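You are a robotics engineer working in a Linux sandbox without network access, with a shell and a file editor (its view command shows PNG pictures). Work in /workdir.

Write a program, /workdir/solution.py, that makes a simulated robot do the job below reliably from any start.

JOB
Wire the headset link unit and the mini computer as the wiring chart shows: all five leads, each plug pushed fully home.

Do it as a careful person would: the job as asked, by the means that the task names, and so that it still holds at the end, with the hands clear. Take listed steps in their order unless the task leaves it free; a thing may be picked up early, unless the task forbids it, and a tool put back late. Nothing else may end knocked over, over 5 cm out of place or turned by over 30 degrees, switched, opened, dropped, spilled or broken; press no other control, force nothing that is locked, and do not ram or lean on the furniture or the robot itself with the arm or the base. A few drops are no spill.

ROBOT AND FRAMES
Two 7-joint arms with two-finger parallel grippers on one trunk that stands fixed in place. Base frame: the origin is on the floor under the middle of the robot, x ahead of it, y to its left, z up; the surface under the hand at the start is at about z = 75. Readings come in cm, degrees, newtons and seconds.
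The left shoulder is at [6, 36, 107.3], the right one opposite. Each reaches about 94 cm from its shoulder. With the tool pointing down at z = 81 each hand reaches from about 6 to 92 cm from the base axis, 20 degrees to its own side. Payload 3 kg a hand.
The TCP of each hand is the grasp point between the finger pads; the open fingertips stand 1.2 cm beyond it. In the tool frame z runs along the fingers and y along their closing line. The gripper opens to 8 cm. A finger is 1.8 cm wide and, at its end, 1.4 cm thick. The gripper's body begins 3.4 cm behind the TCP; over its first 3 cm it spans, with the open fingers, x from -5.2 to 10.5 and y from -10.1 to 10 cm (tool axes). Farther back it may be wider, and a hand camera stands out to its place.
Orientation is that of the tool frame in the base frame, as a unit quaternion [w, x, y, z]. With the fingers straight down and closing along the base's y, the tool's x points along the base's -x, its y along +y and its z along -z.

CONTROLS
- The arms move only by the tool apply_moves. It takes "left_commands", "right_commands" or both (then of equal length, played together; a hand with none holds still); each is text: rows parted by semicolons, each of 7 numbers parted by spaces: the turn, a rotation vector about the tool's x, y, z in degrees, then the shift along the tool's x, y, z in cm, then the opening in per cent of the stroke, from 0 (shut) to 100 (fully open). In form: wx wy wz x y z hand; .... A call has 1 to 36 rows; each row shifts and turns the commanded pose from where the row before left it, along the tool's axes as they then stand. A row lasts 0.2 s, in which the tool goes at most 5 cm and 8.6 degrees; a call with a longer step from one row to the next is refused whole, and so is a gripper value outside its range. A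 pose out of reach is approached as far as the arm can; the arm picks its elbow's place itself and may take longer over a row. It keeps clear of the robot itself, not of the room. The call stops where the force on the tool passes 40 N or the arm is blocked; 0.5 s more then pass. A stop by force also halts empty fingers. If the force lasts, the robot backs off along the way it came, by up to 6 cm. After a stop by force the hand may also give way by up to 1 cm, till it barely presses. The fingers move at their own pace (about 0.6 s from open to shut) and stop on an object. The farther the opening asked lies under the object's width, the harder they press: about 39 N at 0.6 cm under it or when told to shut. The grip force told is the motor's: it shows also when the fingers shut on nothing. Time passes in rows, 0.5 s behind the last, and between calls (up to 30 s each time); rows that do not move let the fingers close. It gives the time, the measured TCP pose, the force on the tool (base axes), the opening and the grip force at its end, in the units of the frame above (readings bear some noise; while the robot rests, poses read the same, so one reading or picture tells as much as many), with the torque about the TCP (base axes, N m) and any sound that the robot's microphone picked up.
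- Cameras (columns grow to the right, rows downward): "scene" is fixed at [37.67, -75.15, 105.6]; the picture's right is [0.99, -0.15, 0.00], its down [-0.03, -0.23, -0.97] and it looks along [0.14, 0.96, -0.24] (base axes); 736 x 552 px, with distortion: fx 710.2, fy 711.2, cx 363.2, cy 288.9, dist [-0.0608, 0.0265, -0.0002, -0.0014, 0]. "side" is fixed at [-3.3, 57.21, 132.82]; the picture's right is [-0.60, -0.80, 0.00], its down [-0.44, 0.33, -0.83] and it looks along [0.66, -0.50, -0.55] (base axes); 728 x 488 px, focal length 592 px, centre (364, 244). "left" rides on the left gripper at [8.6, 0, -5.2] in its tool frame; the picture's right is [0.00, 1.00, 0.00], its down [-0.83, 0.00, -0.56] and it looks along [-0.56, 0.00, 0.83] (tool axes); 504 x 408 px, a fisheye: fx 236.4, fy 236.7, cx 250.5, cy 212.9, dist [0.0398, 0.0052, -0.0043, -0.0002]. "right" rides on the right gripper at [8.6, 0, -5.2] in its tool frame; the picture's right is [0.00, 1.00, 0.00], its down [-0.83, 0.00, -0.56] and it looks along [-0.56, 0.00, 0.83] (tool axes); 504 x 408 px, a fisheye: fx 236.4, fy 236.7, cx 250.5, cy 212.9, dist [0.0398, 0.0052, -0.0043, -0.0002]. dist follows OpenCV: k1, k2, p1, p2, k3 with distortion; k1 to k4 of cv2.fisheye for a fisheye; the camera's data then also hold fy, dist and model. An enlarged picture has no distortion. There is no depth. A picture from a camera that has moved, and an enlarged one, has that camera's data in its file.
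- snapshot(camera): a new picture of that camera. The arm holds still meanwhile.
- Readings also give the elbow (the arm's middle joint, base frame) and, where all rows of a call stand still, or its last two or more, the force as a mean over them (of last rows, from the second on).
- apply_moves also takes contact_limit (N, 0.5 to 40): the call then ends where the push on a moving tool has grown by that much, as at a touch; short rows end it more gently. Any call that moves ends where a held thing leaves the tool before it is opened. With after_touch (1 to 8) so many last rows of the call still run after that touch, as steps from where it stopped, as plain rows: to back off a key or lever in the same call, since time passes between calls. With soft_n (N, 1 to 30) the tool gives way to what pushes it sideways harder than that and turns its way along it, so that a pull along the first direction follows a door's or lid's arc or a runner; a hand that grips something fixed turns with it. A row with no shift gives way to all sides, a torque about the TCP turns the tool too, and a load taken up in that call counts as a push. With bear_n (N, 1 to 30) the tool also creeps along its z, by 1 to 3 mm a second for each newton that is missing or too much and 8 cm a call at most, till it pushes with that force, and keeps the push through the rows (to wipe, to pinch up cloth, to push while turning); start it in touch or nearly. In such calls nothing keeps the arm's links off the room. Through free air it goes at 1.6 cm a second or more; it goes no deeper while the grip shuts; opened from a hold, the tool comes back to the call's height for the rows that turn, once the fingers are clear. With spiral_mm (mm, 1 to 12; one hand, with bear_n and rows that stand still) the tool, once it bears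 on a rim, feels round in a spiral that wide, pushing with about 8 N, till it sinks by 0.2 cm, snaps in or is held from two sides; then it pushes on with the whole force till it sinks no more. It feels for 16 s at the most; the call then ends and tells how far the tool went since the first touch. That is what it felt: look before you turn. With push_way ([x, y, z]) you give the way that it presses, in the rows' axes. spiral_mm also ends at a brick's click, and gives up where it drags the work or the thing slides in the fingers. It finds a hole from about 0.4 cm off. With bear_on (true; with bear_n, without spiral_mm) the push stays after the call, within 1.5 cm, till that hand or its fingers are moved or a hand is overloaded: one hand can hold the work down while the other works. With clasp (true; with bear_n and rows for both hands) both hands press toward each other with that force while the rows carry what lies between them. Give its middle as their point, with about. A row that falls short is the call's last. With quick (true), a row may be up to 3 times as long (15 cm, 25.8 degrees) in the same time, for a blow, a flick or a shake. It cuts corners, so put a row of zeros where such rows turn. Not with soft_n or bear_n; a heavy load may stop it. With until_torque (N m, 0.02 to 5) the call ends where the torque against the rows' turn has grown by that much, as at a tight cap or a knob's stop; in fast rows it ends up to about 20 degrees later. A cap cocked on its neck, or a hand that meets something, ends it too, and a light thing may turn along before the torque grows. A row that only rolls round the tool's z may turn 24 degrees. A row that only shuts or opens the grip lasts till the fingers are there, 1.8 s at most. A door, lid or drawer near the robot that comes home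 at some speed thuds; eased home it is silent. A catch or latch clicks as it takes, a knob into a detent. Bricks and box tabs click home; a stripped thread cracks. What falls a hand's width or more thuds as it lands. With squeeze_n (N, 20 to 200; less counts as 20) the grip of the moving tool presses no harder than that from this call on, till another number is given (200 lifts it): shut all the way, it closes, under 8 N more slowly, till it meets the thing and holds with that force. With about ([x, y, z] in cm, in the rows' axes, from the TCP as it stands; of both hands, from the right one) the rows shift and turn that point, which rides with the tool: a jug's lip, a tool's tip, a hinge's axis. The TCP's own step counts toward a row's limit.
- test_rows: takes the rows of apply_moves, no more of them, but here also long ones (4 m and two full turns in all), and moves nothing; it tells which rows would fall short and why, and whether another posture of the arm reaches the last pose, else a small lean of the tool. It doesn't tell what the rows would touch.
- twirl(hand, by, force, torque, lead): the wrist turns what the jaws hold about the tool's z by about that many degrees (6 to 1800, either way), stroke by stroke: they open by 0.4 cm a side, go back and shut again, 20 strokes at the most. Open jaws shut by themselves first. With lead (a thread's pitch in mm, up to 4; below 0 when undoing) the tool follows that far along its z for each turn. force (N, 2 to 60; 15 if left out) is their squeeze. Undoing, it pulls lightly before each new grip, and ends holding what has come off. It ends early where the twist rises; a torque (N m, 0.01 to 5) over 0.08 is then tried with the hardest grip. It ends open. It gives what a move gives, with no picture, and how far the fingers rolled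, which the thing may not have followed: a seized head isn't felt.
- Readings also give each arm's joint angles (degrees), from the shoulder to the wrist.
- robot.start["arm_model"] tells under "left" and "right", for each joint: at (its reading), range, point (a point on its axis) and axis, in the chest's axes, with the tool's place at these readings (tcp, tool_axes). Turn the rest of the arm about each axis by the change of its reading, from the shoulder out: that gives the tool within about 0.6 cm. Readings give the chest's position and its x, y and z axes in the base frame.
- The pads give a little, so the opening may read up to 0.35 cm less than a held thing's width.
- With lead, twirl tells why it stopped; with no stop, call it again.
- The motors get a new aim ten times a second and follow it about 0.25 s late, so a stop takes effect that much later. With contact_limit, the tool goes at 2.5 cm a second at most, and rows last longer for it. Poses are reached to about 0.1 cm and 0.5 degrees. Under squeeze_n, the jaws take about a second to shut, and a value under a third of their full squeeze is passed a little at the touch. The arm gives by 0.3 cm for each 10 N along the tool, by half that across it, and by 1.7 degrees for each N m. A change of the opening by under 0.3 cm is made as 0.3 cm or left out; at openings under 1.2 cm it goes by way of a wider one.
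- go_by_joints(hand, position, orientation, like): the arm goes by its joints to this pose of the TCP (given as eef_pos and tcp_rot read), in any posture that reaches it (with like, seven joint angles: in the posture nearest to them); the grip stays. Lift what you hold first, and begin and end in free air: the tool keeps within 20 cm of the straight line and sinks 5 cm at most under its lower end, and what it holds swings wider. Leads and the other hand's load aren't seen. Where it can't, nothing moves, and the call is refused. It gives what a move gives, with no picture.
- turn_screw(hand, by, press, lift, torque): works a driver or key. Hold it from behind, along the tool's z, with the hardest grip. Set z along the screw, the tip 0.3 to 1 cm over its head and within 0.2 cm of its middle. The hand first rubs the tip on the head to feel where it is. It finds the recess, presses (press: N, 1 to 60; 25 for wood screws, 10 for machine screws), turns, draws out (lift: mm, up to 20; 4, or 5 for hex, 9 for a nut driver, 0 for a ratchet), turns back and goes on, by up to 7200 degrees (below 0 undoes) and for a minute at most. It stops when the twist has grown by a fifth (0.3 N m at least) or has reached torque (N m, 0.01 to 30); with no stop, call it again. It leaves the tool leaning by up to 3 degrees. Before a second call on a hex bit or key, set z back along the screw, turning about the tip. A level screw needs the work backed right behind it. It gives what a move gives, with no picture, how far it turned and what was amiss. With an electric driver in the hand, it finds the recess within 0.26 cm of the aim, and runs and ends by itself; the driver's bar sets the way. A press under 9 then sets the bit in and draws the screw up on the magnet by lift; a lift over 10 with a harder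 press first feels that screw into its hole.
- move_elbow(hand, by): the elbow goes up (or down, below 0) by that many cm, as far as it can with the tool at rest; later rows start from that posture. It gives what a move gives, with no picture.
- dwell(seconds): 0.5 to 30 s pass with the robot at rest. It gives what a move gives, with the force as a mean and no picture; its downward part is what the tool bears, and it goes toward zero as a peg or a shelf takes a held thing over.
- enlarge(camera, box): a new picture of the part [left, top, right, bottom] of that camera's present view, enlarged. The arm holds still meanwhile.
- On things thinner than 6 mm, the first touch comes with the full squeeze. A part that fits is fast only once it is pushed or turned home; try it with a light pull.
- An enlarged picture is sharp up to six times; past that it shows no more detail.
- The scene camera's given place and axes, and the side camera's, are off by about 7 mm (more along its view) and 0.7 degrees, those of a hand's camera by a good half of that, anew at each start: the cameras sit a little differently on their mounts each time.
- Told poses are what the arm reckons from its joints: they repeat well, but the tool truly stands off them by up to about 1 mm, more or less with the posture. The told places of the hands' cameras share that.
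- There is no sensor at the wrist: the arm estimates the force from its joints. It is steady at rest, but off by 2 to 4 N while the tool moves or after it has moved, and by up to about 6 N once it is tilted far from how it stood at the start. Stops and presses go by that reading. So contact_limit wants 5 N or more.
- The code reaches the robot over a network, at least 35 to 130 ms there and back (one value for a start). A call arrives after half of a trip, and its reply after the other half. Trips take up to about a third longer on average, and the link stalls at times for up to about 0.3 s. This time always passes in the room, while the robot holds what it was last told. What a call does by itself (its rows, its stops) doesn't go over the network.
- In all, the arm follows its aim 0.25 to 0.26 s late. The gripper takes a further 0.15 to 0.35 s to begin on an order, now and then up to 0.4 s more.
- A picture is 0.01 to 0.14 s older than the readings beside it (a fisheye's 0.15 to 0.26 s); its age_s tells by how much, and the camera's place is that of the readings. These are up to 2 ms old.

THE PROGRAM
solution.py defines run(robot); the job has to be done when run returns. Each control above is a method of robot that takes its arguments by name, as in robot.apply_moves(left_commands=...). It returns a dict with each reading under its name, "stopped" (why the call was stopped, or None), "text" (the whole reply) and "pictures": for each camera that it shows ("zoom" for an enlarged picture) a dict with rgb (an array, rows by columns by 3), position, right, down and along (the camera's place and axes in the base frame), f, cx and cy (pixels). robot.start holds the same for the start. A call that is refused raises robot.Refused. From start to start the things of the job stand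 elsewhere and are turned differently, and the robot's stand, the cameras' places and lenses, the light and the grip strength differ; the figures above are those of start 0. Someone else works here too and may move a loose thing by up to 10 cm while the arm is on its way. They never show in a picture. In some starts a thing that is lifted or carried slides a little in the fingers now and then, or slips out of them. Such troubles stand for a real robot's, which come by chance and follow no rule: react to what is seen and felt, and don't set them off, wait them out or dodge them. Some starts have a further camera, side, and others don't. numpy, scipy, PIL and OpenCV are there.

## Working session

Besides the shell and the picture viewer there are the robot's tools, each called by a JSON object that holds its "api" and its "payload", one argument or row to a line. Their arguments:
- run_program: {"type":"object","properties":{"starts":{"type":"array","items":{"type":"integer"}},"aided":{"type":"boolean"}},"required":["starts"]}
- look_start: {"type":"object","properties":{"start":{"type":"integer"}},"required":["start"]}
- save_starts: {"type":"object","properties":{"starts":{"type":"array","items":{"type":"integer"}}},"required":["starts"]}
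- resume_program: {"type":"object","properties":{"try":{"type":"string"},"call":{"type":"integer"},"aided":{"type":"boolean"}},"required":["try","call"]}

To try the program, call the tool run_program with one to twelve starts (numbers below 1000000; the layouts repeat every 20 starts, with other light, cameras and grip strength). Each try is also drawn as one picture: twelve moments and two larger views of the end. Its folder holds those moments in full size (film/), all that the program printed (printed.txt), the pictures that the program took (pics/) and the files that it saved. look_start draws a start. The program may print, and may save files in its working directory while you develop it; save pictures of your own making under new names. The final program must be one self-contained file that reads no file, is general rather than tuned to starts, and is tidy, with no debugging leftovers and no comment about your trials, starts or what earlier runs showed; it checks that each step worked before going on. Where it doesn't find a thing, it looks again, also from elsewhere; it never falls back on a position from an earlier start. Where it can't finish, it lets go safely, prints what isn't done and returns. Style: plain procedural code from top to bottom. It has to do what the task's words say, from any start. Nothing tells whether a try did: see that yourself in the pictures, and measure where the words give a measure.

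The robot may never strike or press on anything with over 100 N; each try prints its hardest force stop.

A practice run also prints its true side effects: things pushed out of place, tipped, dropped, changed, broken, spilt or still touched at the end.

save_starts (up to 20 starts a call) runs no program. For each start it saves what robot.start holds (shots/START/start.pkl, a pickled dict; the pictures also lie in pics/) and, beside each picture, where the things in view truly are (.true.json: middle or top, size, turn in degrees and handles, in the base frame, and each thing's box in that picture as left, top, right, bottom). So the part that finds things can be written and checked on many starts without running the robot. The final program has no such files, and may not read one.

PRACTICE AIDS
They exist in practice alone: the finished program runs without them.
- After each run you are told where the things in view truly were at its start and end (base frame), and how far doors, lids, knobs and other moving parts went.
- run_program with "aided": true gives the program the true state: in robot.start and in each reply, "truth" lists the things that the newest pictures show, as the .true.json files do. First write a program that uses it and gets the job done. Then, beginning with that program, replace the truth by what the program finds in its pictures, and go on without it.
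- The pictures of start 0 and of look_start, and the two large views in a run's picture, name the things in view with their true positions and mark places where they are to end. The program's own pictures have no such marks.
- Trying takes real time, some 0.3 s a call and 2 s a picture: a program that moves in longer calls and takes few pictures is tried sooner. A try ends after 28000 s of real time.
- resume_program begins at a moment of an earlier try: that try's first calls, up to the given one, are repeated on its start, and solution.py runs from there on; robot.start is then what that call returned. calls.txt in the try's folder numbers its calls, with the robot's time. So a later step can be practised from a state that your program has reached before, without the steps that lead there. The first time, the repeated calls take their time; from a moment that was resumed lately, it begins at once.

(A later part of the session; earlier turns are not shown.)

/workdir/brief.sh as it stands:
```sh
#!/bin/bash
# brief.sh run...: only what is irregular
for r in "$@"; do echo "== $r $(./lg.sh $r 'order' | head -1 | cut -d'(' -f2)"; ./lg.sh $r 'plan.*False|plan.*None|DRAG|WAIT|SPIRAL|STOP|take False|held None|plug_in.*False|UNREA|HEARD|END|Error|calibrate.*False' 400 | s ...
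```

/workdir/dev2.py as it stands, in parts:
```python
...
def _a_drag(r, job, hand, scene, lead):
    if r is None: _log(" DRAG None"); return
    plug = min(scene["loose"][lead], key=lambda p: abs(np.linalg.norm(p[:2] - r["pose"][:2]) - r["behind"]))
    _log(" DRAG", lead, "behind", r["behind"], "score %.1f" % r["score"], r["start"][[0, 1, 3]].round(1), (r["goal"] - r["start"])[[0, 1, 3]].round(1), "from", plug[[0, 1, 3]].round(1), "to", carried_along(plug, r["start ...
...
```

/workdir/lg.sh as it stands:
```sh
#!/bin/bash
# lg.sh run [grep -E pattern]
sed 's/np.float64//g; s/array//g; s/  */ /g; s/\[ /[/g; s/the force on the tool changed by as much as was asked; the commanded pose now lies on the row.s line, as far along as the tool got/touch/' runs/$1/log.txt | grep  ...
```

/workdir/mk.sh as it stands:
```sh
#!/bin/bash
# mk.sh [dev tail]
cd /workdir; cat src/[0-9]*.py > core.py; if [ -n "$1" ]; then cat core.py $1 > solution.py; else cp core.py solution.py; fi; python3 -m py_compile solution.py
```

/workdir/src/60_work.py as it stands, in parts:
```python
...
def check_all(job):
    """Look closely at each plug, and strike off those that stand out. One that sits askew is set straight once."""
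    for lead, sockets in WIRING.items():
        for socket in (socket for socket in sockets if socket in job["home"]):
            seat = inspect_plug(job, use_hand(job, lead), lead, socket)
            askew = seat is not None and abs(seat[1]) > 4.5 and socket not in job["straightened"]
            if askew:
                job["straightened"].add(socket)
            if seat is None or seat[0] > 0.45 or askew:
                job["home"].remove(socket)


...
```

{"api": "run_program", "payload": {
  "starts": [9,10,7,2]
}}

```text
start 9: the program ran to its end; ended at 530 s after 406 calls; force stops 0; side effects: none; picture: runs/015_start9/film.png
truly, at the start (base frame, cm): red lead middle [34.9, 25.1, 75.3]; red plug middle [46.1, 26.1, 75.6], turned -101.0 degrees; red plug middle [44.9, 20.0, 75.6], turned -101.0 degrees; purple lead middle [42.1, 7.1, 75.3]; purple plug middle [51.3, 13.6, 75.6], turned -71.0 degrees; purple plug middle [53.3, 7.8, 75.6], turned -71.0 degrees; blue lead middle [41.3, -7.4, 75.3]; blue plug middle [50.1, -0.4, 75.5], turned -68.0 degrees; blue plug middle [52.5, -6.1, 75.5], turned -68.0 degrees; yellow lead middle [37.6, -19.5, 75.4]; yellow plug middle [48.1, -14.1, 75.7], turned -76.0 degrees; yellow plug middle [48.5, -20.0, 75.8], turned -75.0 degrees; green lead middle [40.4, -25.3, 75.4]; green plug middle [51.8, -25.3, 75.6], turned -105.0 degrees; green plug middle [50.3, -31.1, 75.6], turned -107.0 degrees; wiring chart middle [83.1, -0.9, 92.8], turned -84.0 degrees
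truly, at the end (base frame, cm): red lead middle [49.4, 22.0, 77.2]; red plug middle [60.0, 26.5, 79.2], turned -90.0 degrees; red plug middle [60.0, 17.6, 79.2], turned -90.0 degrees; purple lead middle [49.5, 7.2, 77.2]; purple plug middle [59.9, 13.0, 79.2], turned -90.0 degrees; purple plug middle [59.9, 1.5, 79.2], turned -90.0 degrees; blue lead middle [49.5, 2.8, 77.4]; blue plug middle [59.9, 8.4, 79.2], turned -90.0 degrees; blue plug middle [59.9, -2.9, 79.2], turned -90.0 degrees; yellow lead middle [49.5, -17.3, 77.1]; yellow plug middle [60.1, -11.7, 79.2], turned -90.0 degrees; yellow plug middle [60.2, -23.0, 79.2], turned -90.0 degrees; green lead middle [50.4, -25.9, 77.4]; green plug middle [60.2, -16.1, 79.2], turned -90.0 degrees; green plug middle [60.2, -35.8, 79.2], turned -90.0 degrees; sorter panel middle [56.0, -52.6, 81.1], turned 0.0 degrees
All five leads are plugged home.

start 10: the program ran to its end; ended at 604 s after 433 calls; force stops 0; side effects: none; picture: runs/015_start10/film.png
truly, at the start (base frame, cm): red lead middle [39.4, 39.8, 75.3]; red plug middle [50.7, 39.6, 75.6], turned -107.0 degrees; red plug middle [48.9, 33.6, 75.6], turned -107.0 degrees; purple lead middle [44.9, 18.2, 75.3]; purple plug middle [54.7, 23.8, 75.6], turned -76.0 degrees; purple plug middle [56.1, 17.7, 75.6], turned -74.0 degrees; blue lead middle [38.5, 12.1, 75.4]; blue plug middle [49.8, 10.9, 75.6], turned -112.0 degrees; blue plug middle [47.0, 4.9, 75.5], turned -114.0 degrees; yellow lead middle [45.5, 0.3, 75.3]; yellow plug middle [56.9, -1.1, 75.7], turned -113.0 degrees; yellow plug middle [54.4, -6.8, 75.7], turned -113.0 degrees; green lead middle [30.6, -16.1, 75.1]; green plug middle [41.1, -11.5,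 75.6], turned -82.0 degrees; green plug middle [41.9, -17.6, 75.6], turned -82.0 degrees; wiring chart middle [83.9, 7.6, 92.8], turned -80.0 degrees
truly, at the end (base frame, cm): red lead middle [49.4, 32.0, 77.2]; red plug middle [60.0, 36.5, 79.2], turned -90.0 degrees; red plug middle [60.0, 27.6, 79.2], turned -90.0 degrees; purple lead middle [49.5, 17.3, 77.3]; purple plug middle [59.9, 23.0, 79.2], turned -90.0 degrees; purple plug middle [59.9, 11.5, 79.2], turned -90.0 degrees; blue lead middle [49.6, 12.6, 77.2]; blue plug middle [59.9, 18.4, 79.2], turned -90.0 degrees; blue plug middle [59.9, 7.1, 79.2], turned -90.0 degrees; yellow lead middle [49.5, -7.2, 77.1]; yellow plug middle [60.1, -1.7, 79.2], turned -90.0 degrees; yellow plug middle [60.1, -13.0, 79.2], turned -90.0 degrees; green lead middle [50.4, -15.9, 77.4]; green plug middle [60.2, -6.1, 79.2], turned -90.0 degrees; green plug middle [60.2, -25.8, 79.2], turned -90.0 degrees; sorter panel middle [56.0, -42.7, 81.1], turned 0.0 degrees
All five leads are plugged home.

start 7: the program ran to its end; ended at 47 s after 43 calls; force stops 0; side effects: none; picture: runs/015_start7/film.png
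truly, at the start (base frame, cm): red lead middle [43.3, 21.6, 75.3]; red plug middle [52.7, 27.8, 75.6], turned -72.0 degrees; red plug middle [54.6, 21.9, 75.6], turned -72.0 degrees; purple lead middle [39.6, 2.5, 75.2]; purple plug middle [50.7, 4.1, 75.6], turned -98.0 degrees; purple plug middle [49.9, -2.1, 75.6], turned -98.0 degrees; blue lead middle [48.5, -1.6, 75.3]; blue plug middle [58.1, 4.8, 75.5], turned -80.0 degrees; blue plug middle [59.2, -1.3, 75.5], turned -80.0 degrees; yellow lead middle [50.3, -18.3, 75.3]; yellow plug middle [58.7, -10.6, 75.7], turned -64.0 degrees; yellow plug middle [61.5, -16.1, 75.7], turned -65.0 degrees; green lead middle [46.3, -26.6, 75.4]; green plug middle [57.5, -25.8, 75.6], turned -97.0 degrees; green plug middle [57.0, -28.0, 75.6], turned -86.0 degrees; sorter panel middle [61.0, -52.6, 81.1], turned 0.0 degrees
truly, at the end (base frame, cm): red lead middle [43.3, 21.6, 75.3]; red plug middle [52.7, 27.8, 75.6], turned -72.0 degrees; red plug middle [54.6, 21.9, 75.6], turned -72.0 degrees; purple lead middle [39.6, 2.5, 75.2]; purple plug middle [50.7, 4.1, 75.6], turned -98.0 degrees; purple plug middle [49.9, -2.1, 75.6], turned -98.0 degrees; blue lead middle [48.5, -1.6, 75.3]; blue plug middle [58.1, 4.8, 75.5], turned -80.0 degrees; blue plug middle [59.2, -1.3, 75.5], turned -80.0 degrees; yellow lead middle [50.3, -18.3, 75.3]; yellow plug middle [58.7, -10.6, 75.7], turned -64.0 degrees; yellow plug middle [61.5, -16.1, 75.7], turned -65.0 degrees; green lead middle [46.3, -26.6, 75.4]; green plug middle [57.5, -25.8, 75.6], turned -97.0 degrees; green plug middle [57.0, -28.0, 75.6], turned -86.0 degrees; sorter panel middle [61.0, -52.6, 81.1], turned 0.0 degrees
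, hand) or calibrate(job, hand)):
            ~~~~~~~~~^^^^^^^^^^^
  File "solution.py", line 1234, in g
    r = f(*a, **k)
  File "solution.py", line 434, in calibrate
    if not in_reach(job, hand, [station]):
           ~~~~~~~~^^^^^^^^^^^^^^^^^^^^^^
  File "solution.py", line 1235, in g
    after(r, *a, **k)
    ~~~~~^^^^^^^^^^^^
  File "solution.py", line 1269, in <lambda>
    _wrap("in_reach", lambda r, job, hand, poses: r or _log("  UNREACHABLE", poses[1].round(0)))
                                                                             ~~~~~^^^
IndexError: list index out of range

start 2: the program ran to its end; ended at 598 s after 443 calls; force stops 0; side effects: none; picture: runs/015_start2/film.png
truly, at the start (base frame, cm): red lead middle [39.0, 30.4, 75.3]; red plug middle [49.7, 33.9, 75.6], turned -88.0 degrees; red plug middle [49.9, 27.7, 75.6], turned -88.0 degrees; purple lead middle [45.7, 13.6, 75.3]; purple plug middle [53.4, 21.5, 75.6], turned -62.0 degrees; purple plug middle [56.8, 16.3, 75.6], turned -60.0 degrees; blue lead middle [38.0, 8.6, 75.4]; blue plug middle [48.1, 13.5, 75.6], turned -78.0 degrees; blue plug middle [49.1, 7.5, 75.5], turned -81.0 degrees; yellow lead middle [40.2, -9.8, 75.3]; yellow plug middle [49.4, -3.1, 75.7], turned -70.0 degrees; yellow plug middle [51.5, -8.9, 75.7], turned -70.0 degrees; green lead middle [33.6, -19.1, 75.2]; green plug middle [45.0, -17.6, 75.6], turned -98.0 degrees; green plug middle [44.1, -23.8, 75.6], turned -98.0 degrees; wiring chart middle [81.4, 7.3, 92.8], turned -87.0 degrees
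truly, at the end (base frame, cm): red lead middle [49.4, 32.1, 77.2]; red plug middle [59.9, 36.5, 79.2], turned -90.0 degrees; red plug middle [60.0, 27.6, 79.2], turned -90.0 degrees; purple lead middle [49.6, 17.2, 77.2]; purple plug middle [59.9, 23.0, 79.2], turned -90.0 degrees; purple plug middle [59.9, 11.5, 79.2], turned -90.0 degrees; blue lead middle [49.5, 12.7, 77.4]; blue plug middle [59.9, 18.4, 79.2], turned -90.0 degrees; blue plug middle [59.9, 7.1, 79.2], turned -90.0 degrees; yellow lead middle [49.6, -7.3, 77.1]; yellow plug middle [60.1, -1.7, 79.2], turned -90.0 degrees; yellow plug middle [60.2, -13.0, 79.2], turned -90.0 degrees; green lead middle [50.4, -15.9, 77.5]; green plug middle [60.2, -6.1, 79.2], turned -90.0 degrees; green plug middle [60.2, -25.8, 79.2], turned -90.0 degrees; sorter panel middle [56.0, -42.6, 81.1], turned 0.0 degrees
All five leads are plugged home.
```

```bash
cd /workdir && sed -i 's/poses\[1\].round(0)/poses[:2][-1].round(0)/' dev2.py && ./mk.sh dev2.py && W=170 ./brief.sh 015_start9 015_start10 015_start2; for r in 9 10 2; do ./lg.sh 015_start$r inspect | awk '{printf "%s %s | ", $(NF-1), $NF} END{print ""}'; done; for r in 9 10 2; do ./lg.sh 015_start$r ' take' | cut -d'[' -f2 | cut -d']' -f1 | tr '\n' '|'; echo; done; ./lg.sh 015_start2 'state|DRAG|order'
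```

```text
== 015_start9 'purple', 'red', 'blue', 'yellow', 'green') 18
 141.0 #117 DRAG None
 234.3 #185 DRAG None
 316.9 #246 DRAG None
 408.5 #314 DRAG None
 415.4 #321 plan computer SOUND -10.3 -19.7 1.6 -28.7 18.  0.  2.8 -2.4 False
 499.4 #383 DRAG None
 529.6 #406 END real 507
== 015_start10 'purple', 'red', 'blue', 'yellow', 'green') 19
 153.5 #121 DRAG None
 251.2 #186 DRAG None
 257.7 #192 WAIT blue {'blue' 'yellow'}
 350.5 #258 DRAG None
 362.7 #268 plan link DATA -12.6 4.8 1.6 -14.5 18.  0.  3.0 -1.94 False
 404.2 #298 plan link DATA -7.9 7.8 1.6 19.4 18.  0.  3.4 -2.35 False
 404.2 #299 DRAG blue behind 11.5 score 2.3 -17.5 3.4 41.3 0.6 2.9 0.  from -7.2 8.1 19.4 to -6.6 11. 19.4
 474.4 #343 DRAG None
 572.6 #410 DRAG None
 603.8 #433 END real 567
== 015_start2 'red', 'blue', 'purple', 'yellow', 'green') 22
 148.8 #121 DRAG None
 155.0 #127 WAIT blue {'blue' 'purple'}
 240.2 #188 DRAG None
 250.4 #197 plan link DATA -14.3 9.1 1.5 2.9 12.  0.  2.3 -1.81 False
 287.0 #225 plan link DATA -14.4 11.5 1.6 71.2 24.  0.  4.6 -1.86 False
 287.0 #226 DRAG blue behind 10.5 score 2.3 -20. 4. 71.3 2.1 2.1 -20.  from -13.9 12.3 45.2 to -9.3 11.8 25.2
 318.7 #243 plan link DATA -12.2 13.1 1.6 85.1 29.  0.  4.2 -0.66 False
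 318.7 #244 DRAG blue behind 5.5 score 3.3 -14.8 10.1 55.9 3. -0. -45. from -12. 14.7 59.1 to -6.5 11.3 14.1
 384.8 #287 DRAG None
 473.8 #352 DRAG None
 567.5 #420 DRAG None
 597.8 #443 END real 564
[-0.09 0.21] | [-0.12 -0.31] | [-0.09 0.25] | [-0.03 -0.02] | [-0.04 0.06] | [-0.02 0.21] | [0.07 0.51] | [0.12 0.11] | [0.01 -0.05] | [0.03 0.19] | 
[0.01 -0.03] | [0.01 0.22] | [-0. 0.22] | [-0.05 0.14] | [-0.04 0.02] | [-0.03 -0.05] | [-0.02 0.25] | [-0.01 -0.12] | [-0.02 0.07] | [-0.02 -0.44] | 
[-0.07 -0.29] | [0. -0.58] | [0.03 0.04] | [0.04 -0.04] | [0.12 -0.05] | -0.1 ] | [0.01 -0.14] | [0.03 -0.13] | [0.01 0.07] | [0.02 -0.04] | 
-0.02 0.04 -0.02|0.03 0.02 -0.04|0.03 0.05 -0.03|0.02 0.04 -0.03|-0.03 0.01 -0.04|0.02 -0.01 0.01|0.01 0.07 0.04|0.02 0.04 0.1 |-0.01 -0.04 0.03|0.01 0.05 -0. |
-0.01 0.02 0.02|0.02 0.02 0.01|-0.03 0.05 0.01|0.01 0.07 0.02|0.01 0.02 -0.05|-0.01 -0.04 -0.01|-0.03 0.01 -0.05|-0.02 0. -0.03|-0.03 0.03 -0.04|0.02 0.02 0.1 |0.01 0.02 -0.01|
0.04 0.01 0. |0.05 -0.03 0.02|0.02 -0.02 0. |-0.02 0.02 -0.02|-0.01 -0.07 0.01|-0.02 -0.09 -0.03|-0. -0.04 -0.05|-0.01 -0.03 0.03|-0.07 -0.02 -0.04|0.01 -0.02 0.02|0.03 0.06 -0.05|-0.04 0.04 0. |
 58.5 #56 order ('red', 'blue', 'purple', 'yellow', 'green') 22
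 68.4 #63 state red in [] [-11.7 28.4 0.7 2. -4.6 5. ] [-11.5 22.2 0.6 1.6 -3.9 -5.4] todo ['supply OUT', 'link POWER']
 107.8 #92 state red in [0.17] [-10.3 21.5 0.6 -40.7 0. -1. ] todo ['link POWER']
 148.8 #121 state red in [0.2 -0.03] todo []
 148.8 #121 DRAG None
 148.8 #121 order ('blue', 'purple', 'yellow', 'green') 22
 155.0 #127 state blue in [] [-12.4 2. 0.5 8.9 -1.5 -3. ] [-13.3 8.1 0.5 12.8 0.4 1.8] todo ['link DATA', 'computer HEADSET']
 155.0 #127 order ('purple', 'blue', 'yellow', 'green') 33
 162.3 #133 state purple in [] [-7.9 16. 0.6 28.2 -1.4 3.7] [-4.6 10.8 0.6 30.1 1.7 0.3] todo ['computer VIDEO', 'link VIDEO']
 200.9 #160 state purple in [0.08] [-7.9 16.1 0.6 24.6 -1. -0.9] todo ['link VIDEO']
 240.2 #188 state purple in [0.03 0.07] todo []
 240.2 #188 DRAG None
 240.2 #188 order ('blue', 'yellow', 'green') 0
 250.4 #196 state blue in [] [-13.6 9.1 0.7 2.9 -5.6 1.9] [-12.4 2. 0.6 7.8 -5.9 -3.5] todo ['link DATA', 'computer HEADSET']
 287.0 #224 state blue in [0.17] [-13.9 12.3 0.7 45.2 -4.8 3.9] todo ['link DATA']
 287.0 #226 DRAG blue behind 10.5 score 2.3 [-20. 4. 71.3] [2.1 2.1 -20. ] from [-13.9 12.3 45.2] to [-9.3 11.8 25.2]
 318.7 #242 state blue in [0.2] [-12. 14.7 0.6 59.1 -6.6 1.7] todo ['link DATA']
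 318.7 #244 DRAG blue behind 5.5 score 3.3 [-14.8 10.1 55.9] [3. -0. -45.] from [-12. 14.7 59.1] to [-6.5 11.3 14.1]
 346.4 #259 state blue in [0.2] [-6.5 11.4 0.6 14.3 -1.4 -2. ] todo ['link DATA']
 384.8 #287 state blue in [0.03 0.18] todo []
 384.8 #287 DRAG None
 384.8 #287 order ('yellow', 'green') 0
 395.0 #294 state yellow in [] [-10.1 -14.5 0.7 20.6 1.8 0.2] [-12.2 -8.7 0.8 19.8 -1.7 -1. ] todo ['switch DESK', 'computer NETWORK']
 433.8 #323 state yellow in [-0.04] [-11.8 -8.6 0.7 39.4 -0.2 -1.4] todo ['computer NETWORK']
 473.8 #352 state yellow in [0.02 0.03] todo []
 473.8 #352 DRAG None
 481.4 #358 state green in [] [-16.9 -22.4 0.6 -9. -2. 5. ] [-17.7 -29.2 0.6 -8. -2.2 -5.1] todo ['computer SOUND', 'speaker IN']
 522.1 #388 state green in [-0.07] [-16.7 -28.9 0.6 -73.3 -2. -5.1] todo ['speaker IN']
 567.5 #420 state green in [-0.1 0.16] todo []
 567.5 #420 DRAG None
```

```bash
cd /workdir && sed -i 's/abs(seat\[1\]) > 4.5/abs(seat[1]) > 3.0/; s/seat\[0\] > 0.45/seat[0] > 0.25/' src/60_work.py && sed -i 's/if r is None: _log(" DRAG None"); return/if r is None: scene["loose"][lead] and _log(" DRAG None"); return/' dev2.py && ./mk.sh dev2.py
```

```text
(no output)
```

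{"api": "run_program", "payload": {
  "starts": [7,11,12,14,16,17,18,15,13,1]
}}

```text
start 7: the program ran to its end; ended at 660 s after 466 calls; force stops 0; side effects: none; picture: runs/016_start7/film.png
truly, at the start (base frame, cm): red lead middle [43.3, 21.6, 75.3]; red plug middle [52.7, 27.8, 75.6], turned -72.0 degrees; red plug middle [54.6, 21.9, 75.6], turned -72.0 degrees; purple lead middle [39.6, 2.5, 75.2]; purple plug middle [50.7, 4.1, 75.6], turned -98.0 degrees; purple plug middle [49.9, -2.1, 75.6], turned -98.0 degrees; blue lead middle [48.5, -1.6, 75.3]; blue plug middle [58.1, 4.8, 75.5], turned -80.0 degrees; blue plug middle [59.2, -1.3, 75.5], turned -80.0 degrees; yellow lead middle [50.3, -18.3, 75.3]; yellow plug middle [58.7, -10.6, 75.7], turned -64.0 degrees; yellow plug middle [61.5, -16.1, 75.7], turned -65.0 degrees; green lead middle [46.3, -26.6, 75.4]; green plug middle [57.5, -25.8, 75.6], turned -97.0 degrees; green plug middle [57.0, -28.0, 75.6], turned -86.0 degrees; sorter panel middle [61.0, -52.6, 81.1], turned 0.0 degrees
truly, at the end (base frame, cm): red lead middle [54.4, 22.1, 77.2]; red plug middle [65.0, 26.5, 79.2], turned -90.0 degrees; red plug middle [65.0, 17.6, 79.2], turned -90.0 degrees; purple lead middle [54.6, 7.2, 77.2]; purple plug middle [64.9, 13.0, 79.2], turned -90.0 degrees; purple plug middle [64.9, 1.5, 79.2], turned -90.0 degrees; blue lead middle [54.7, 1.6, 77.2]; blue plug middle [64.9, 8.4, 79.2], turned -90.0 degrees; blue plug middle [64.9, -2.9, 79.2], turned -90.0 degrees; yellow lead middle [54.5, -17.3, 77.1]; yellow plug middle [65.2, -11.7, 79.2], turned -90.0 degrees; yellow plug middle [65.1, -23.0, 79.2], turned -90.0 degrees; green lead middle [55.4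, -25.9, 77.5]; green plug middle [65.2, -16.1, 79.2], turned -90.0 degrees; green plug middle [65.2, -35.8, 79.2], turned -90.0 degrees; sorter panel middle [61.0, -52.6, 81.1], turned 0.0 degrees
All five leads are plugged home.

start 11: the program ran to its end; ended at 534 s after 408 calls; force stops 0; side effects: none; picture: runs/016_start11/film.png
truly, at the start (base frame, cm): red lead middle [44.8, 22.4, 75.3]; red plug middle [55.3, 26.5, 75.6], turned -84.0 degrees; red plug middle [55.9, 20.3, 75.6], turned -84.0 degrees; purple lead middle [40.1, 6.1, 75.3]; purple plug middle [50.1, 11.3, 75.6], turned -78.0 degrees; purple plug middle [51.3, 5.3, 75.6], turned -78.0 degrees; blue lead middle [48.1, -4.8, 75.3]; blue plug middle [58.7, -1.1, 75.5], turned -87.0 degrees; blue plug middle [59.0, -7.3, 75.5], turned -87.0 degrees; yellow lead middle [45.3, -19.1, 75.3]; yellow plug middle [55.0, -13.2, 75.7], turned -74.0 degrees; yellow plug middle [56.7, -19.1, 75.7], turned -74.0 degrees; green lead middle [44.7, -31.1, 75.3]; green plug middle [54.2, -24.7, 75.6], turned -72.0 degrees; green plug middle [56.1, -30.6, 75.6], turned -72.0 degrees; wiring chart middle [86.4, 4.3, 92.8], turned -93.0 degrees
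truly, at the end (base frame, cm): red lead middle [54.4, 22.0, 77.2]; red plug middle [65.0, 26.5, 79.2], turned -90.0 degrees; red plug middle [65.0, 17.6, 79.2], turned -90.0 degrees; purple lead middle [54.6, 7.3, 77.2]; purple plug middle [64.9, 13.0, 79.2], turned -90.0 degrees; purple plug middle [64.9, 1.5, 79.2], turned -90.0 degrees; blue lead middle [54.5, 2.7, 77.4]; blue plug middle [64.9, 8.4, 79.2], turned -89.0 degrees; blue plug middle [64.9, -2.9, 79.2], turned -89.0 degrees; yellow lead middle [54.5, -17.3, 77.1]; yellow plug middle [65.1, -11.7, 79.2], turned -90.0 degrees; yellow plug middle [65.2, -22.9, 79.2], turned -90.0 degrees; green lead middle [55.4, -25.9, 77.5]; green plug middle [65.2, -16.1, 79.2], turned -90.0 degrees; green plug middle [65.2, -35.8, 79.2], turned -90.0 degrees; sorter panel middle [61.0, -52.6, 81.1], turned 0.0 degrees
All five leads are plugged home.

start 12: the program ran to its end; ended at 593 s after 433 calls; force stops 0; side effects: none; picture: runs/016_start12/film.png
truly, at the start (base frame, cm): red lead middle [41.6, 39.3, 75.3]; red plug middle [52.5, 42.2, 75.6], turned -91.0 degrees; red plug middle [52.4, 36.0, 75.6], turned -91.0 degrees; purple lead middle [37.5, 16.4, 75.2]; purple plug middle [44.7, 25.0, 75.6], turned -56.0 degrees; purple plug middle [48.1, 19.9, 75.6], turned -56.0 degrees; blue lead middle [50.0, 17.5, 75.4]; blue plug middle [61.0, 18.0, 75.5], turned -102.0 degrees; blue plug middle [59.7, 12.0, 75.5], turned -102.0 degrees; yellow lead middle [42.6, -3.7, 75.3]; yellow plug middle [50.5, 4.6, 75.7], turned -59.0 degrees; yellow plug middle [53.6, -0.7, 75.7], turned -59.0 degrees; green lead middle [40.5, -15.6, 75.3]; green plug middle [51.8, -13.4, 75.6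], turned -95.0 degrees; green plug middle [51.3, -19.6, 75.6], turned -95.0 degrees; sorter panel middle [61.0, -37.6, 81.1], turned 0.0 degrees
truly, at the end (base frame, cm): red lead middle [54.4, 37.0, 77.2]; red plug middle [65.0, 41.5, 79.2], turned -90.0 degrees; red plug middle [64.9, 32.6, 79.2], turned -90.0 degrees; purple lead middle [54.7, 23.3, 77.2]; purple plug middle [64.9, 28.0, 79.2], turned -90.0 degrees; purple plug middle [64.9, 16.5, 79.2], turned -90.0 degrees; blue lead middle [54.6, 17.9, 77.2]; blue plug middle [64.9, 23.4, 79.2], turned -90.0 degrees; blue plug middle [64.9, 12.1, 79.2], turned -90.0 degrees; yellow lead middle [54.5, -2.3, 77.1]; yellow plug middle [65.1, 3.3, 79.2], turned -90.0 degrees; yellow plug middle [65.1, -8.0, 79.2], turned -90.0 degrees; green lead middle [55.4, -10.8, 77.5]; green plug middle [65.2, -1.1, 79.2], turned -90.0 degrees; green plug middle [65.2, -20.8, 79.2], turned -90.0 degrees; sorter panel middle [61.0, -37.6, 81.1], turned 0.0 degrees
All five leads are plugged home.

start 14: the program ran to its end; ended at 538 s after 408 calls; force stops 0; side effects: none; picture: runs/016_start14/film.png
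truly, at the start (base frame, cm): red lead middle [40.1, 28.7, 75.3]; red plug middle [51.3, 28.8, 75.6], turned -106.0 degrees; red plug middle [49.6, 22.8, 75.6], turned -106.0 degrees; purple lead middle [35.6, 2.4, 75.3]; purple plug middle [43.1, 10.8, 75.6], turned -58.0 degrees; purple plug middle [46.4, 5.6, 75.6], turned -58.0 degrees; blue lead middle [44.0, -3.3, 75.3]; blue plug middle [55.2, -2.1, 75.5], turned -100.0 degrees; blue plug middle [54.1, -8.2, 75.5], turned -100.0 degrees; yellow lead middle [34.3, -9.5, 75.3]; yellow plug middle [45.7, -9.0, 75.7], turned -104.0 degrees; yellow plug middle [44.3, -15.1, 75.7], turned -104.0 degrees; green lead middle [36.4, -35.3, 75.3]; green plug middle [43.8, -26.5, 75.6], turned -56.0 degrees; green plug middle [47.3, -31.7, 75.6], turned -56.0 degrees; sorter panel middle [56.0, -52.6, 81.1], turned 0.0 degrees
truly, at the end (base frame, cm): red lead middle [49.4, 22.0, 77.2]; red plug middle [60.0, 26.5, 79.2], turned -90.0 degrees; red plug middle [60.0, 17.6, 79.2], turned -90.0 degrees; purple lead middle [49.6, 7.3, 77.2]; purple plug middle [59.9, 13.0, 79.2], turned -90.0 degrees; purple plug middle [59.9, 1.5, 79.2], turned -90.0 degrees; blue lead middle [49.5, 2.8, 77.4]; blue plug middle [59.9, 8.4, 79.2], turned -90.0 degrees; blue plug middle [59.9, -2.9, 79.2], turned -90.0 degrees; yellow lead middle [49.6, -17.3, 77.1]; yellow plug middle [60.2, -11.7, 79.2], turned -90.0 degrees; yellow plug middle [60.2, -23.0, 79.2], turned -90.0 degrees; green lead middle [50.4, -25.9, 77.5]; green plug middle [60.2, -16.1, 79.2], turned -90.0 degrees; green plug middle [60.2, -35.8, 79.2], turned -90.0 degrees; sorter panel middle [56.0, -52.6, 81.1], turned 0.0 degrees
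All five leads are plugged home.

start 16: the program ran to its end; ended at 566 s after 424 calls; force stops 0; side effects: none; picture: runs/016_start16/film.png
truly, at the start (base frame, cm): red lead middle [39.2, 26.2, 75.3]; red plug middle [49.9, 22.6, 75.6], turned -125.0 degrees; red plug middle [46.3, 17.5, 75.6], turned -125.0 degrees; purple lead middle [43.8, 14.0, 75.3]; purple plug middle [54.6, 10.8, 75.6], turned -122.0 degrees; purple plug middle [51.2, 5.6, 75.6], turned -123.0 degrees; blue lead middle [47.6, 1.9, 75.2]; blue plug middle [59.1, 3.8, 75.5], turned -110.0 degrees; blue plug middle [57.0, -2.1, 75.5], turned -110.0 degrees; yellow lead middle [52.3, -11.8, 75.3]; yellow plug middle [63.0, -15.7, 75.7], turned -125.0 degrees; yellow plug middle [59.4, -20.7, 75.7], turned -125.0 degrees; green lead middle [42.0, -37.2, 75.3]; green plug middle [49.2, -28.3, 75.6], turned -55.0 degrees; green plug middle [52.8, -33.4, 75.6], turned -55.0 degrees; wiring chart middle [87.9, 0.1, 92.8], turned -83.0 degrees
truly, at the end (base frame, cm): red lead middle [54.4, 22.1, 77.3]; red plug middle [65.0, 26.5, 79.2], turned -90.0 degrees; red plug middle [64.9, 17.6, 79.3], turned -90.0 degrees; purple lead middle [54.6, 7.2, 77.3]; purple plug middle [64.9, 13.0, 79.2], turned -90.0 degrees; purple plug middle [64.9, 1.5, 79.2], turned -90.0 degrees; blue lead middle [55.0, 0.9, 77.2]; blue plug middle [64.9, 8.4, 79.2], turned -90.0 degrees; blue plug middle [64.9, -2.9, 79.2], turned -90.0 degrees; yellow lead middle [54.5, -17.3, 77.1]; yellow plug middle [65.1, -11.7, 79.2], turned -90.0 degrees; yellow plug middle [65.1, -23.0, 79.2], turned -90.0 degrees; green lead middle [55.3, -25.9, 77.5]; green plug middle [65.2, -16.1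, 79.2], turned -90.0 degrees; green plug middle [65.2, -35.8, 79.2], turned -90.0 degrees; sorter panel middle [61.0, -52.7, 81.1], turned 0.0 degrees
All five leads are plugged home.

start 17: the program ran to its end; ended at 596 s after 427 calls; force stops 0; side effects: none; picture: runs/016_start17/film.png
truly, at the start (base frame, cm): red lead middle [42.2, 30.3, 75.3]; red plug middle [53.4, 30.8, 75.6], turned -103.0 degrees; red plug middle [52.0, 24.8, 75.6], turned -103.0 degrees; purple lead middle [32.7, 20.8, 75.2]; purple plug middle [43.8, 19.6, 75.6], turned -112.0 degrees; purple plug middle [41.5, 13.8, 75.6], turned -112.0 degrees; blue lead middle [38.1, 4.2, 75.3]; blue plug middle [48.9, 7.2, 75.5], turned -91.0 degrees; blue plug middle [48.9, 1.0, 75.5], turned -91.0 degrees; yellow lead middle [40.2, -9.3, 75.3]; yellow plug middle [51.6, -9.3, 75.7], turned -106.0 degrees; yellow plug middle [50.0, -15.2, 75.7], turned -106.0 degrees; green lead middle [44.7, -22.8, 75.3]; green plug middle [56.1, -23.3, 75.6], turned -108.0 degrees; green plug middle [54.2, -29.2, 75.6], turned -108.0 degrees; sorter panel middle [56.0, -47.7, 81.1], turned 0.0 degrees
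truly, at the end (base frame, cm): red lead middle [49.4, 27.0, 77.2]; red plug middle [60.0, 31.5, 79.2], turned -90.0 degrees; red plug middle [60.0, 22.6, 79.2], turned -90.0 degrees; purple lead middle [49.5, 12.2, 77.3]; purple plug middle [59.9, 18.0, 79.2], turned -90.0 degrees; purple plug middle [59.9, 6.5, 79.2], turned -90.0 degrees; blue lead middle [49.6, 7.8, 77.2]; blue plug middle [59.9, 13.4, 79.2], turned -90.0 degrees; blue plug middle [59.9, 2.1, 79.2], turned -90.0 degrees; yellow lead middle [49.5, -12.3, 77.1]; yellow plug middle [60.1, -6.7, 79.2], turned -90.0 degrees; yellow plug middle [60.1, -18.0, 79.2], turned -90.0 degrees; green lead middle [50.4, -20.9, 77.5]; green plug middle [60.2, -11.1, 79.2], turned -90.0 degrees; green plug middle [60.2, -30.8, 79.2], turned -90.0 degrees; sorter panel middle [56.0, -47.7, 81.1], turned 0.0 degrees
All five leads are plugged home.

start 18: the program ran to its end; ended at 563 s after 403 calls; force stops 0; side effects: none; picture: runs/016_start18/film.png
truly, at the start (base frame, cm): red lead middle [36.9, 34.3, 75.3]; red plug middle [48.1, 33.4, 75.6], turned -111.0 degrees; red plug middle [46.0, 27.6, 75.6], turned -111.0 degrees; purple lead middle [27.5, 12.4, 75.2]; purple plug middle [36.1, 19.5, 75.6], turned -67.0 degrees; purple plug middle [38.6, 13.8, 75.6], turned -67.0 degrees; blue lead middle [34.9, -0.6, 75.3]; blue plug middle [44.9, 4.6, 75.5], turned -79.0 degrees; blue plug middle [46.1, -1.5, 75.5], turned -79.0 degrees; yellow lead middle [35.4, -12.5, 75.3]; yellow plug middle [44.2, -7.7, 75.7], turned -61.0 degrees; yellow plug middle [47.3, -13.1, 75.7], turned -61.0 degrees; green lead middle [26.6, -17.4, 75.2]; green plug middle [38.0, -18.5, 75.6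], turned -111.0 degrees; green plug middle [35.8, -24.3, 75.6], turned -111.0 degrees; wiring chart middle [78.5, 3.2, 92.8], turned -89.0 degrees
truly, at the end (base frame, cm): red lead middle [44.4, 27.0, 77.2]; red plug middle [55.0, 31.5, 79.2], turned -90.0 degrees; red plug middle [55.0, 22.6, 79.2], turned -90.0 degrees; purple lead middle [44.5, 12.2, 77.3]; purple plug middle [54.9, 18.0, 79.2], turned -90.0 degrees; purple plug middle [54.9, 6.5, 79.2], turned -90.0 degrees; blue lead middle [44.6, 7.8, 77.2]; blue plug middle [54.9, 13.4, 79.2], turned -90.0 degrees; blue plug middle [54.9, 2.1, 79.2], turned -91.0 degrees; yellow lead middle [45.0, -10.1, 77.1]; yellow plug middle [55.1, -6.7, 79.2], turned -89.0 degrees; yellow plug middle [55.2, -18.0, 79.2], turned -90.0 degrees; green lead middle [45.4, -20.9, 77.3]; green plug middle [55.2, -11.1, 79.2], turned -90.0 degrees; green plug middle [55.2, -30.8, 79.2], turned -90.0 degrees; sorter panel middle [51.0, -47.6, 81.1], turned 0.0 degrees
All five leads are plugged home.

start 15: the program ran to its end; ended at 595 s after 416 calls; force stops 0; side effects: none; picture: runs/016_start15/film.png
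truly, at the start (base frame, cm): red lead middle [38.1, 19.6, 75.3]; red plug middle [45.2, 28.3, 75.6], turned -56.0 degrees; red plug middle [48.7, 23.3, 75.6], turned -55.0 degrees; purple lead middle [33.9, 13.8, 75.4]; purple plug middle [45.1, 15.4, 75.6], turned -99.0 degrees; purple plug middle [44.0, 9.3, 75.6], turned -94.0 degrees; blue lead middle [39.6, -6.9, 75.3]; blue plug middle [49.0, -0.8, 75.5], turned -73.0 degrees; blue plug middle [50.8, -6.7, 75.5], turned -74.0 degrees; yellow lead middle [30.3, -13.5, 75.6]; yellow plug middle [38.4, -5.8, 75.7], turned -63.0 degrees; yellow plug middle [41.6, -11.0, 75.7], turned -65.0 degrees; green lead middle [27.9, -18.8, 75.2]; green plug middle [39.3, -21.5, 75.6], turned -118.0 degrees; green plug middle [35.8, -26.8, 75.6], turned -119.0 degrees; sorter panel middle [51.0, -47.6, 81.1], turned 0.0 degrees
truly, at the end (base frame, cm): red lead middle [44.4, 27.1, 77.2]; red plug middle [55.0, 31.5, 79.2], turned -90.0 degrees; red plug middle [55.0, 22.6, 79.2], turned -90.0 degrees; purple lead middle [44.5, 12.3, 77.1]; purple plug middle [54.9, 18.0, 79.2], turned -90.0 degrees; purple plug middle [54.9, 6.5, 79.2], turned -90.0 degrees; blue lead middle [44.7, 7.0, 77.0]; blue plug middle [54.9, 13.4, 79.2], turned -90.0 degrees; blue plug middle [54.9, 2.1, 79.1], turned -90.0 degrees; yellow lead middle [44.6, -12.2, 77.1]; yellow plug middle [55.1, -6.7, 79.2], turned -90.0 degrees; yellow plug middle [55.2, -18.0, 79.2], turned -90.0 degrees; green lead middle [45.4, -20.9, 77.5]; green plug middle [55.2, -11.1, 79.2], turned -90.0 degrees; green plug middle [55.2, -30.8, 79.2], turned -90.0 degrees; sorter panel middle [51.0, -47.6, 81.1], turned 0.0 degrees
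All five leads are plugged home.

start 13: the program ran to its end; ended at 601 s after 435 calls; force stops 0; side effects: none; picture: runs/016_start13/film.png
truly, at the start (base frame, cm): red lead middle [41.5, 39.7, 75.2]; red plug middle [52.4, 36.9, 75.6], turned -120.0 degrees; red plug middle [49.2, 31.5, 75.6], turned -120.0 degrees; purple lead middle [44.8, 15.6, 75.2]; purple plug middle [55.3, 19.7, 75.6], turned -85.0 degrees; purple plug middle [55.7, 13.6, 75.6], turned -88.0 degrees; blue lead middle [52.0, 15.0, 75.5]; blue plug middle [64.0, 15.1, 75.5], turned -103.0 degrees; blue plug middle [60.8, 9.2, 75.5], turned -102.0 degrees; yellow lead middle [51.4, 4.3, 75.3]; yellow plug middle [62.7, 2.8, 75.7], turned -113.0 degrees; yellow plug middle [60.2, -2.9, 75.7], turned -113.0 degrees; green lead middle [42.8, -15.5, 75.2]; green plug middle [53.1, -10.4, 75.6], turned -79.0 degrees; green plug middle [54.3, -16.5, 75.6], turned -79.0 degrees; sorter panel middle [66.0, -37.6, 81.1], turned 0.0 degrees
truly, at the end (base frame, cm): red lead middle [59.4, 37.1, 77.2]; red plug middle [69.9, 41.5, 79.2], turned -90.0 degrees; red plug middle [70.0, 32.6, 79.2], turned -90.0 degrees; purple lead middle [59.5, 22.2, 77.3]; purple plug middle [69.9, 28.0, 79.2], turned -90.0 degrees; purple plug middle [69.9, 16.5, 79.2], turned -90.0 degrees; blue lead middle [59.6, 17.7, 77.2]; blue plug middle [69.9, 23.4, 79.2], turned -90.0 degrees; blue plug middle [69.9, 12.1, 79.2], turned -90.0 degrees; yellow lead middle [59.5, -2.3, 77.1]; yellow plug middle [70.1, 3.3, 79.2], turned -90.0 degrees; yellow plug middle [70.1, -7.9, 79.2], turned -91.0 degrees; green lead middle [60.4, -10.9, 77.5]; green plug middle [70.2, -1.1, 79.2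], turned -90.0 degrees; green plug middle [70.2, -20.8, 79.2], turned -90.0 degrees; sorter panel middle [66.0, -37.6, 81.1], turned 0.0 degrees
All five leads are plugged home.

start 1: the program ran to its end; ended at 644 s after 475 calls; force stops 0; side effects: none; picture: runs/016_start1/film.png
truly, at the start (base frame, cm): red lead middle [49.7, 19.6, 75.3]; red plug middle [59.1, 25.8, 75.6], turned -73.0 degrees; red plug middle [60.9, 19.9, 75.6], turned -73.0 degrees; purple lead middle [44.5, 9.9, 75.3]; purple plug middle [54.7, 14.6, 75.6], turned -81.0 degrees; purple plug middle [55.6, 8.5, 75.6], turned -81.0 degrees; blue lead middle [50.9, -7.9, 75.3]; blue plug middle [58.7, 0.2, 75.5], turned -60.0 degrees; blue plug middle [61.8, -5.1, 75.5], turned -60.0 degrees; yellow lead middle [53.0, -19.5, 75.3]; yellow plug middle [60.4, -11.6, 75.7], turned -60.0 degrees; yellow plug middle [63.5, -16.9, 75.7], turned -60.0 degrees; green lead middle [35.4, -19.3, 75.1]; green plug middle [46.3, -16.0, 75.6], turned -89.0 degrees; green plug middle [46.5, -22.2, 75.6], turned -89.0 degrees; wiring chart middle [86.6, -2.1, 92.8], turned -95.0 degrees
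truly, at the end (base frame, cm): red lead middle [54.4, 22.0, 77.3]; red plug middle [65.0, 26.5, 79.2], turned -90.0 degrees; red plug middle [65.0, 17.6, 79.2], turned -90.0 degrees; purple lead middle [54.6, 7.3, 77.2]; purple plug middle [64.9, 13.0, 79.2], turned -90.0 degrees; purple plug middle [64.9, 1.5, 79.2], turned -90.0 degrees; blue lead middle [54.5, 2.9, 77.3]; blue plug middle [64.9, 8.4, 79.2], turned -90.0 degrees; blue plug middle [64.9, -2.9, 79.2], turned -90.0 degrees; yellow lead middle [55.0, -17.3, 77.0]; yellow plug middle [65.1, -11.7, 79.2], turned -89.0 degrees; yellow plug middle [65.1, -23.0, 79.2], turned -91.0 degrees; green lead middle [55.4, -25.9, 77.4]; green plug middle [65.2, -16.1, 79.2], turned -90.0 degrees; green plug middle [65.2, -35.8, 79.2], turned -90.0 degrees; sorter panel middle [61.0, -52.7, 81.1], turned 0.0 degrees
All five leads are plugged home.
```

```bash
cd /workdir && cp solution.py sol_016.py && cp -r src src_016 && W=150 ./brief.sh $(ls runs | grep ^016) | grep -v END; for r in $(ls runs | grep ^016); do ./lg.sh $r inspect; done | sed 's/.*\[//; s/\]//' | awk '{g[NR]=$1; if($1>mg)mg=$1; if($1<ng)ng=$1; y=$2<0?-$2:$2; if(y>my)my=y} END{print NR, ng, mg, my}'
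```

```text
== 016_start1 'purple', 'red', 'blue', 'yellow', 'green') 30
 112.6 #96 WAIT purple {'purple' 'red'}
 208.8 #170 WAIT blue {'blue' 'purple' 'purple' 'red'}
 263.0 #210 plan link DATA -8.9 3.9 1.6 43.5 29.  0.  2.8 0.23 False
 301.1 #239 plan link DATA -6.8 6.3 1.6 6.2 19.8 0.  3.4 -2.35 False
 301.1 #240 DRAG blue behind 8.5 score 2.8 -14.2 5.1 15.  -5.5 -0.6 -20.  from -6. 6.4 6.2 to -11.6 2.9 -13.8
 332.4 #257 plan link DATA -10.6 6.2 1.6 12.9 18.  0.  3.4 -2.34 False
 332.4 #258 DRAG blue behind 5.5 score 3.7 -14.9 5.1 16.6 -2.2 -2. -20.  from -9.7 6.4 12.9 to -11.8 2.5 -7.1
 362.6 #275 plan link DATA -10.8 4.4 1.6 26.1 29.  0.  3.5 -1.89 False
 362.6 #276 DRAG blue behind 4.5 score 4.0 -13.7 4.1 16.7 -2.9 -0.7 -20.  from -9.5 5.2 13.1 to -12.3 3. -6.9
 392.3 #293 plan link DATA -11.1 4.6 1.6 41.8 29.  0.  4.2 -2.11 False
 413.5 #307 HEARD 'heard: snap'
  unreachable x1
== 016_start11 'red', 'purple', 'blue', 'yellow', 'green') 16
  unreachable x1
== 016_start12 'red', 'purple', 'blue', 'yellow', 'green') 22
 166.9 #132 WAIT purple {'purple' 'blue'}
 257.0 #200 plan computer VIDEO -19.4 8.5 1.6 10.  29.  0.  4.9 -1.91 False
 296.2 #229 plan computer VIDEO -19.4 8.5 1.6 9.7 29.  0.  4.9 -1.89 False
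 296.2 #230 DRAG purple behind 3.5 score 3.9 -21. 7.3 27.2 -4.7 6.5 -20.  from -18.2 9.1 35.7 to -22.4 14.5 15.7
  unreachable x1
== 016_start13 'red', 'purple', 'blue', 'yellow', 'green') 18
 173.1 #134 WAIT purple {'purple' 'blue'}
 264.9 #201 plan link VIDEO -16.9 9.1 1.6 5.4 18.  0.  3.7 -2.38 False
 264.9 #202 plan computer VIDEO -16.6 3.1 1.6 2.7 24.  0.  3.7 -2.38 False
 264.9 #203 DRAG purple behind 3.5 score 4.0 -19.2 2.9 4.3 -8. -0.4 0.  from -15.6 3.1 2.7 to -23.6 2.8 2.7
 302.5 #220 plan link VIDEO -17.  9.1 1.6 5.8 18.  0.  3.7 -2.37 False
== 016_start14 'red', 'purple', 'blue', 'yellow', 'green') 5
 454.2 #345 STOP right 'right hand OOR: row 23 row 23: joint 5 6 at its end ; short by 0.7 cm and 1.0 degrees' -9.17 -11.7 15.25 0.01 15.52 0.22 goal 
 455.6 #346 STOP right 'right hand OOR: row 4 row 4: joint 5 6 at its end ; short by 0.7 cm and 1.0 degrees' -9.11 -11.77 15.99 -0.05 16.44 0.57 goal 
 456.3 #347 STOP right 'right hand OOR: row 1 row 1: joint 5 6 at its end ; short by 3.2 cm and 1.0 degrees' -9.23 -11.84 16.88 -0.2 16.91 0.83 goal -
== 016_start15 'red', 'purple', 'blue', 'yellow', 'green') 0
 384.4 #278 plan computer NETWORK -15.  4.8 1.5 75.5 15.2 0.  2.6 0.29 False
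 384.4 #279 DRAG yellow behind 4.5 score 3.0 -16.7 1. 69.6 4.3 -6.7 -45.  from -14.9 5. 62.5 to -8.3 -4.2 17.5
== 016_start16 'red', 'purple', 'blue', 'yellow', 'green') 20
 70.2 #66 WAIT red {'red' 'purple'}
 80.2 #74 WAIT purple {'red' 'purple' 'purple' 'blue'}
  unreachable x1
== 016_start17 'blue', 'purple', 'red', 'yellow', 'green') 1
 497.8 #360 plug_in speaker IN False
== 016_start18 'red', 'blue', 'purple', 'yellow', 'green') 7
 107.1 #86 STOP left 'left hand OOR: row 1 row 1: joint 5 6 at its end ; short by 3.5 cm and 0.0 degrees' -8.84 22.11 21.89 0.08 18.64 -0.14 goal -9. 
== 016_start7 'red', 'purple', 'blue', 'yellow', 'green') 29
 165.5 #133 WAIT purple {'purple' 'blue'}
 257.3 #201 plan link VIDEO None
 257.3 #201 plan computer VIDEO None
 257.3 #202 DRAG purple behind 4.5 score 4.0 -20.2 9.4 -7.1 0.6 5.5 20.  from -15.8 8.8 -6.3 to -15.3 15.8 13.7
 329.4 #247 plan computer VIDEO -14.8 5.  1.3 -60.8 0.  0.  3.7 -1.76 False
 329.4 #248 DRAG purple behind 6.5 score 1.6 -17.6 10.2 -62.3 -3.9 7. 45.  from -14.5 4.5 -60.8 to -15.3 15.3 -15.8
 508.8 #364 plan computer SOUND None
 508.8 #364 plan speaker IN None
 508.8 #365 DRAG green behind 3.5 score 4.2 -13.3 -23.9 5.1 -1.3 -2.7 0.  from -9.8 -23.6 4.2 to -11.1 -26.3 4.2
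  unreachable x1
100 -0.13 0.21 0.9
```

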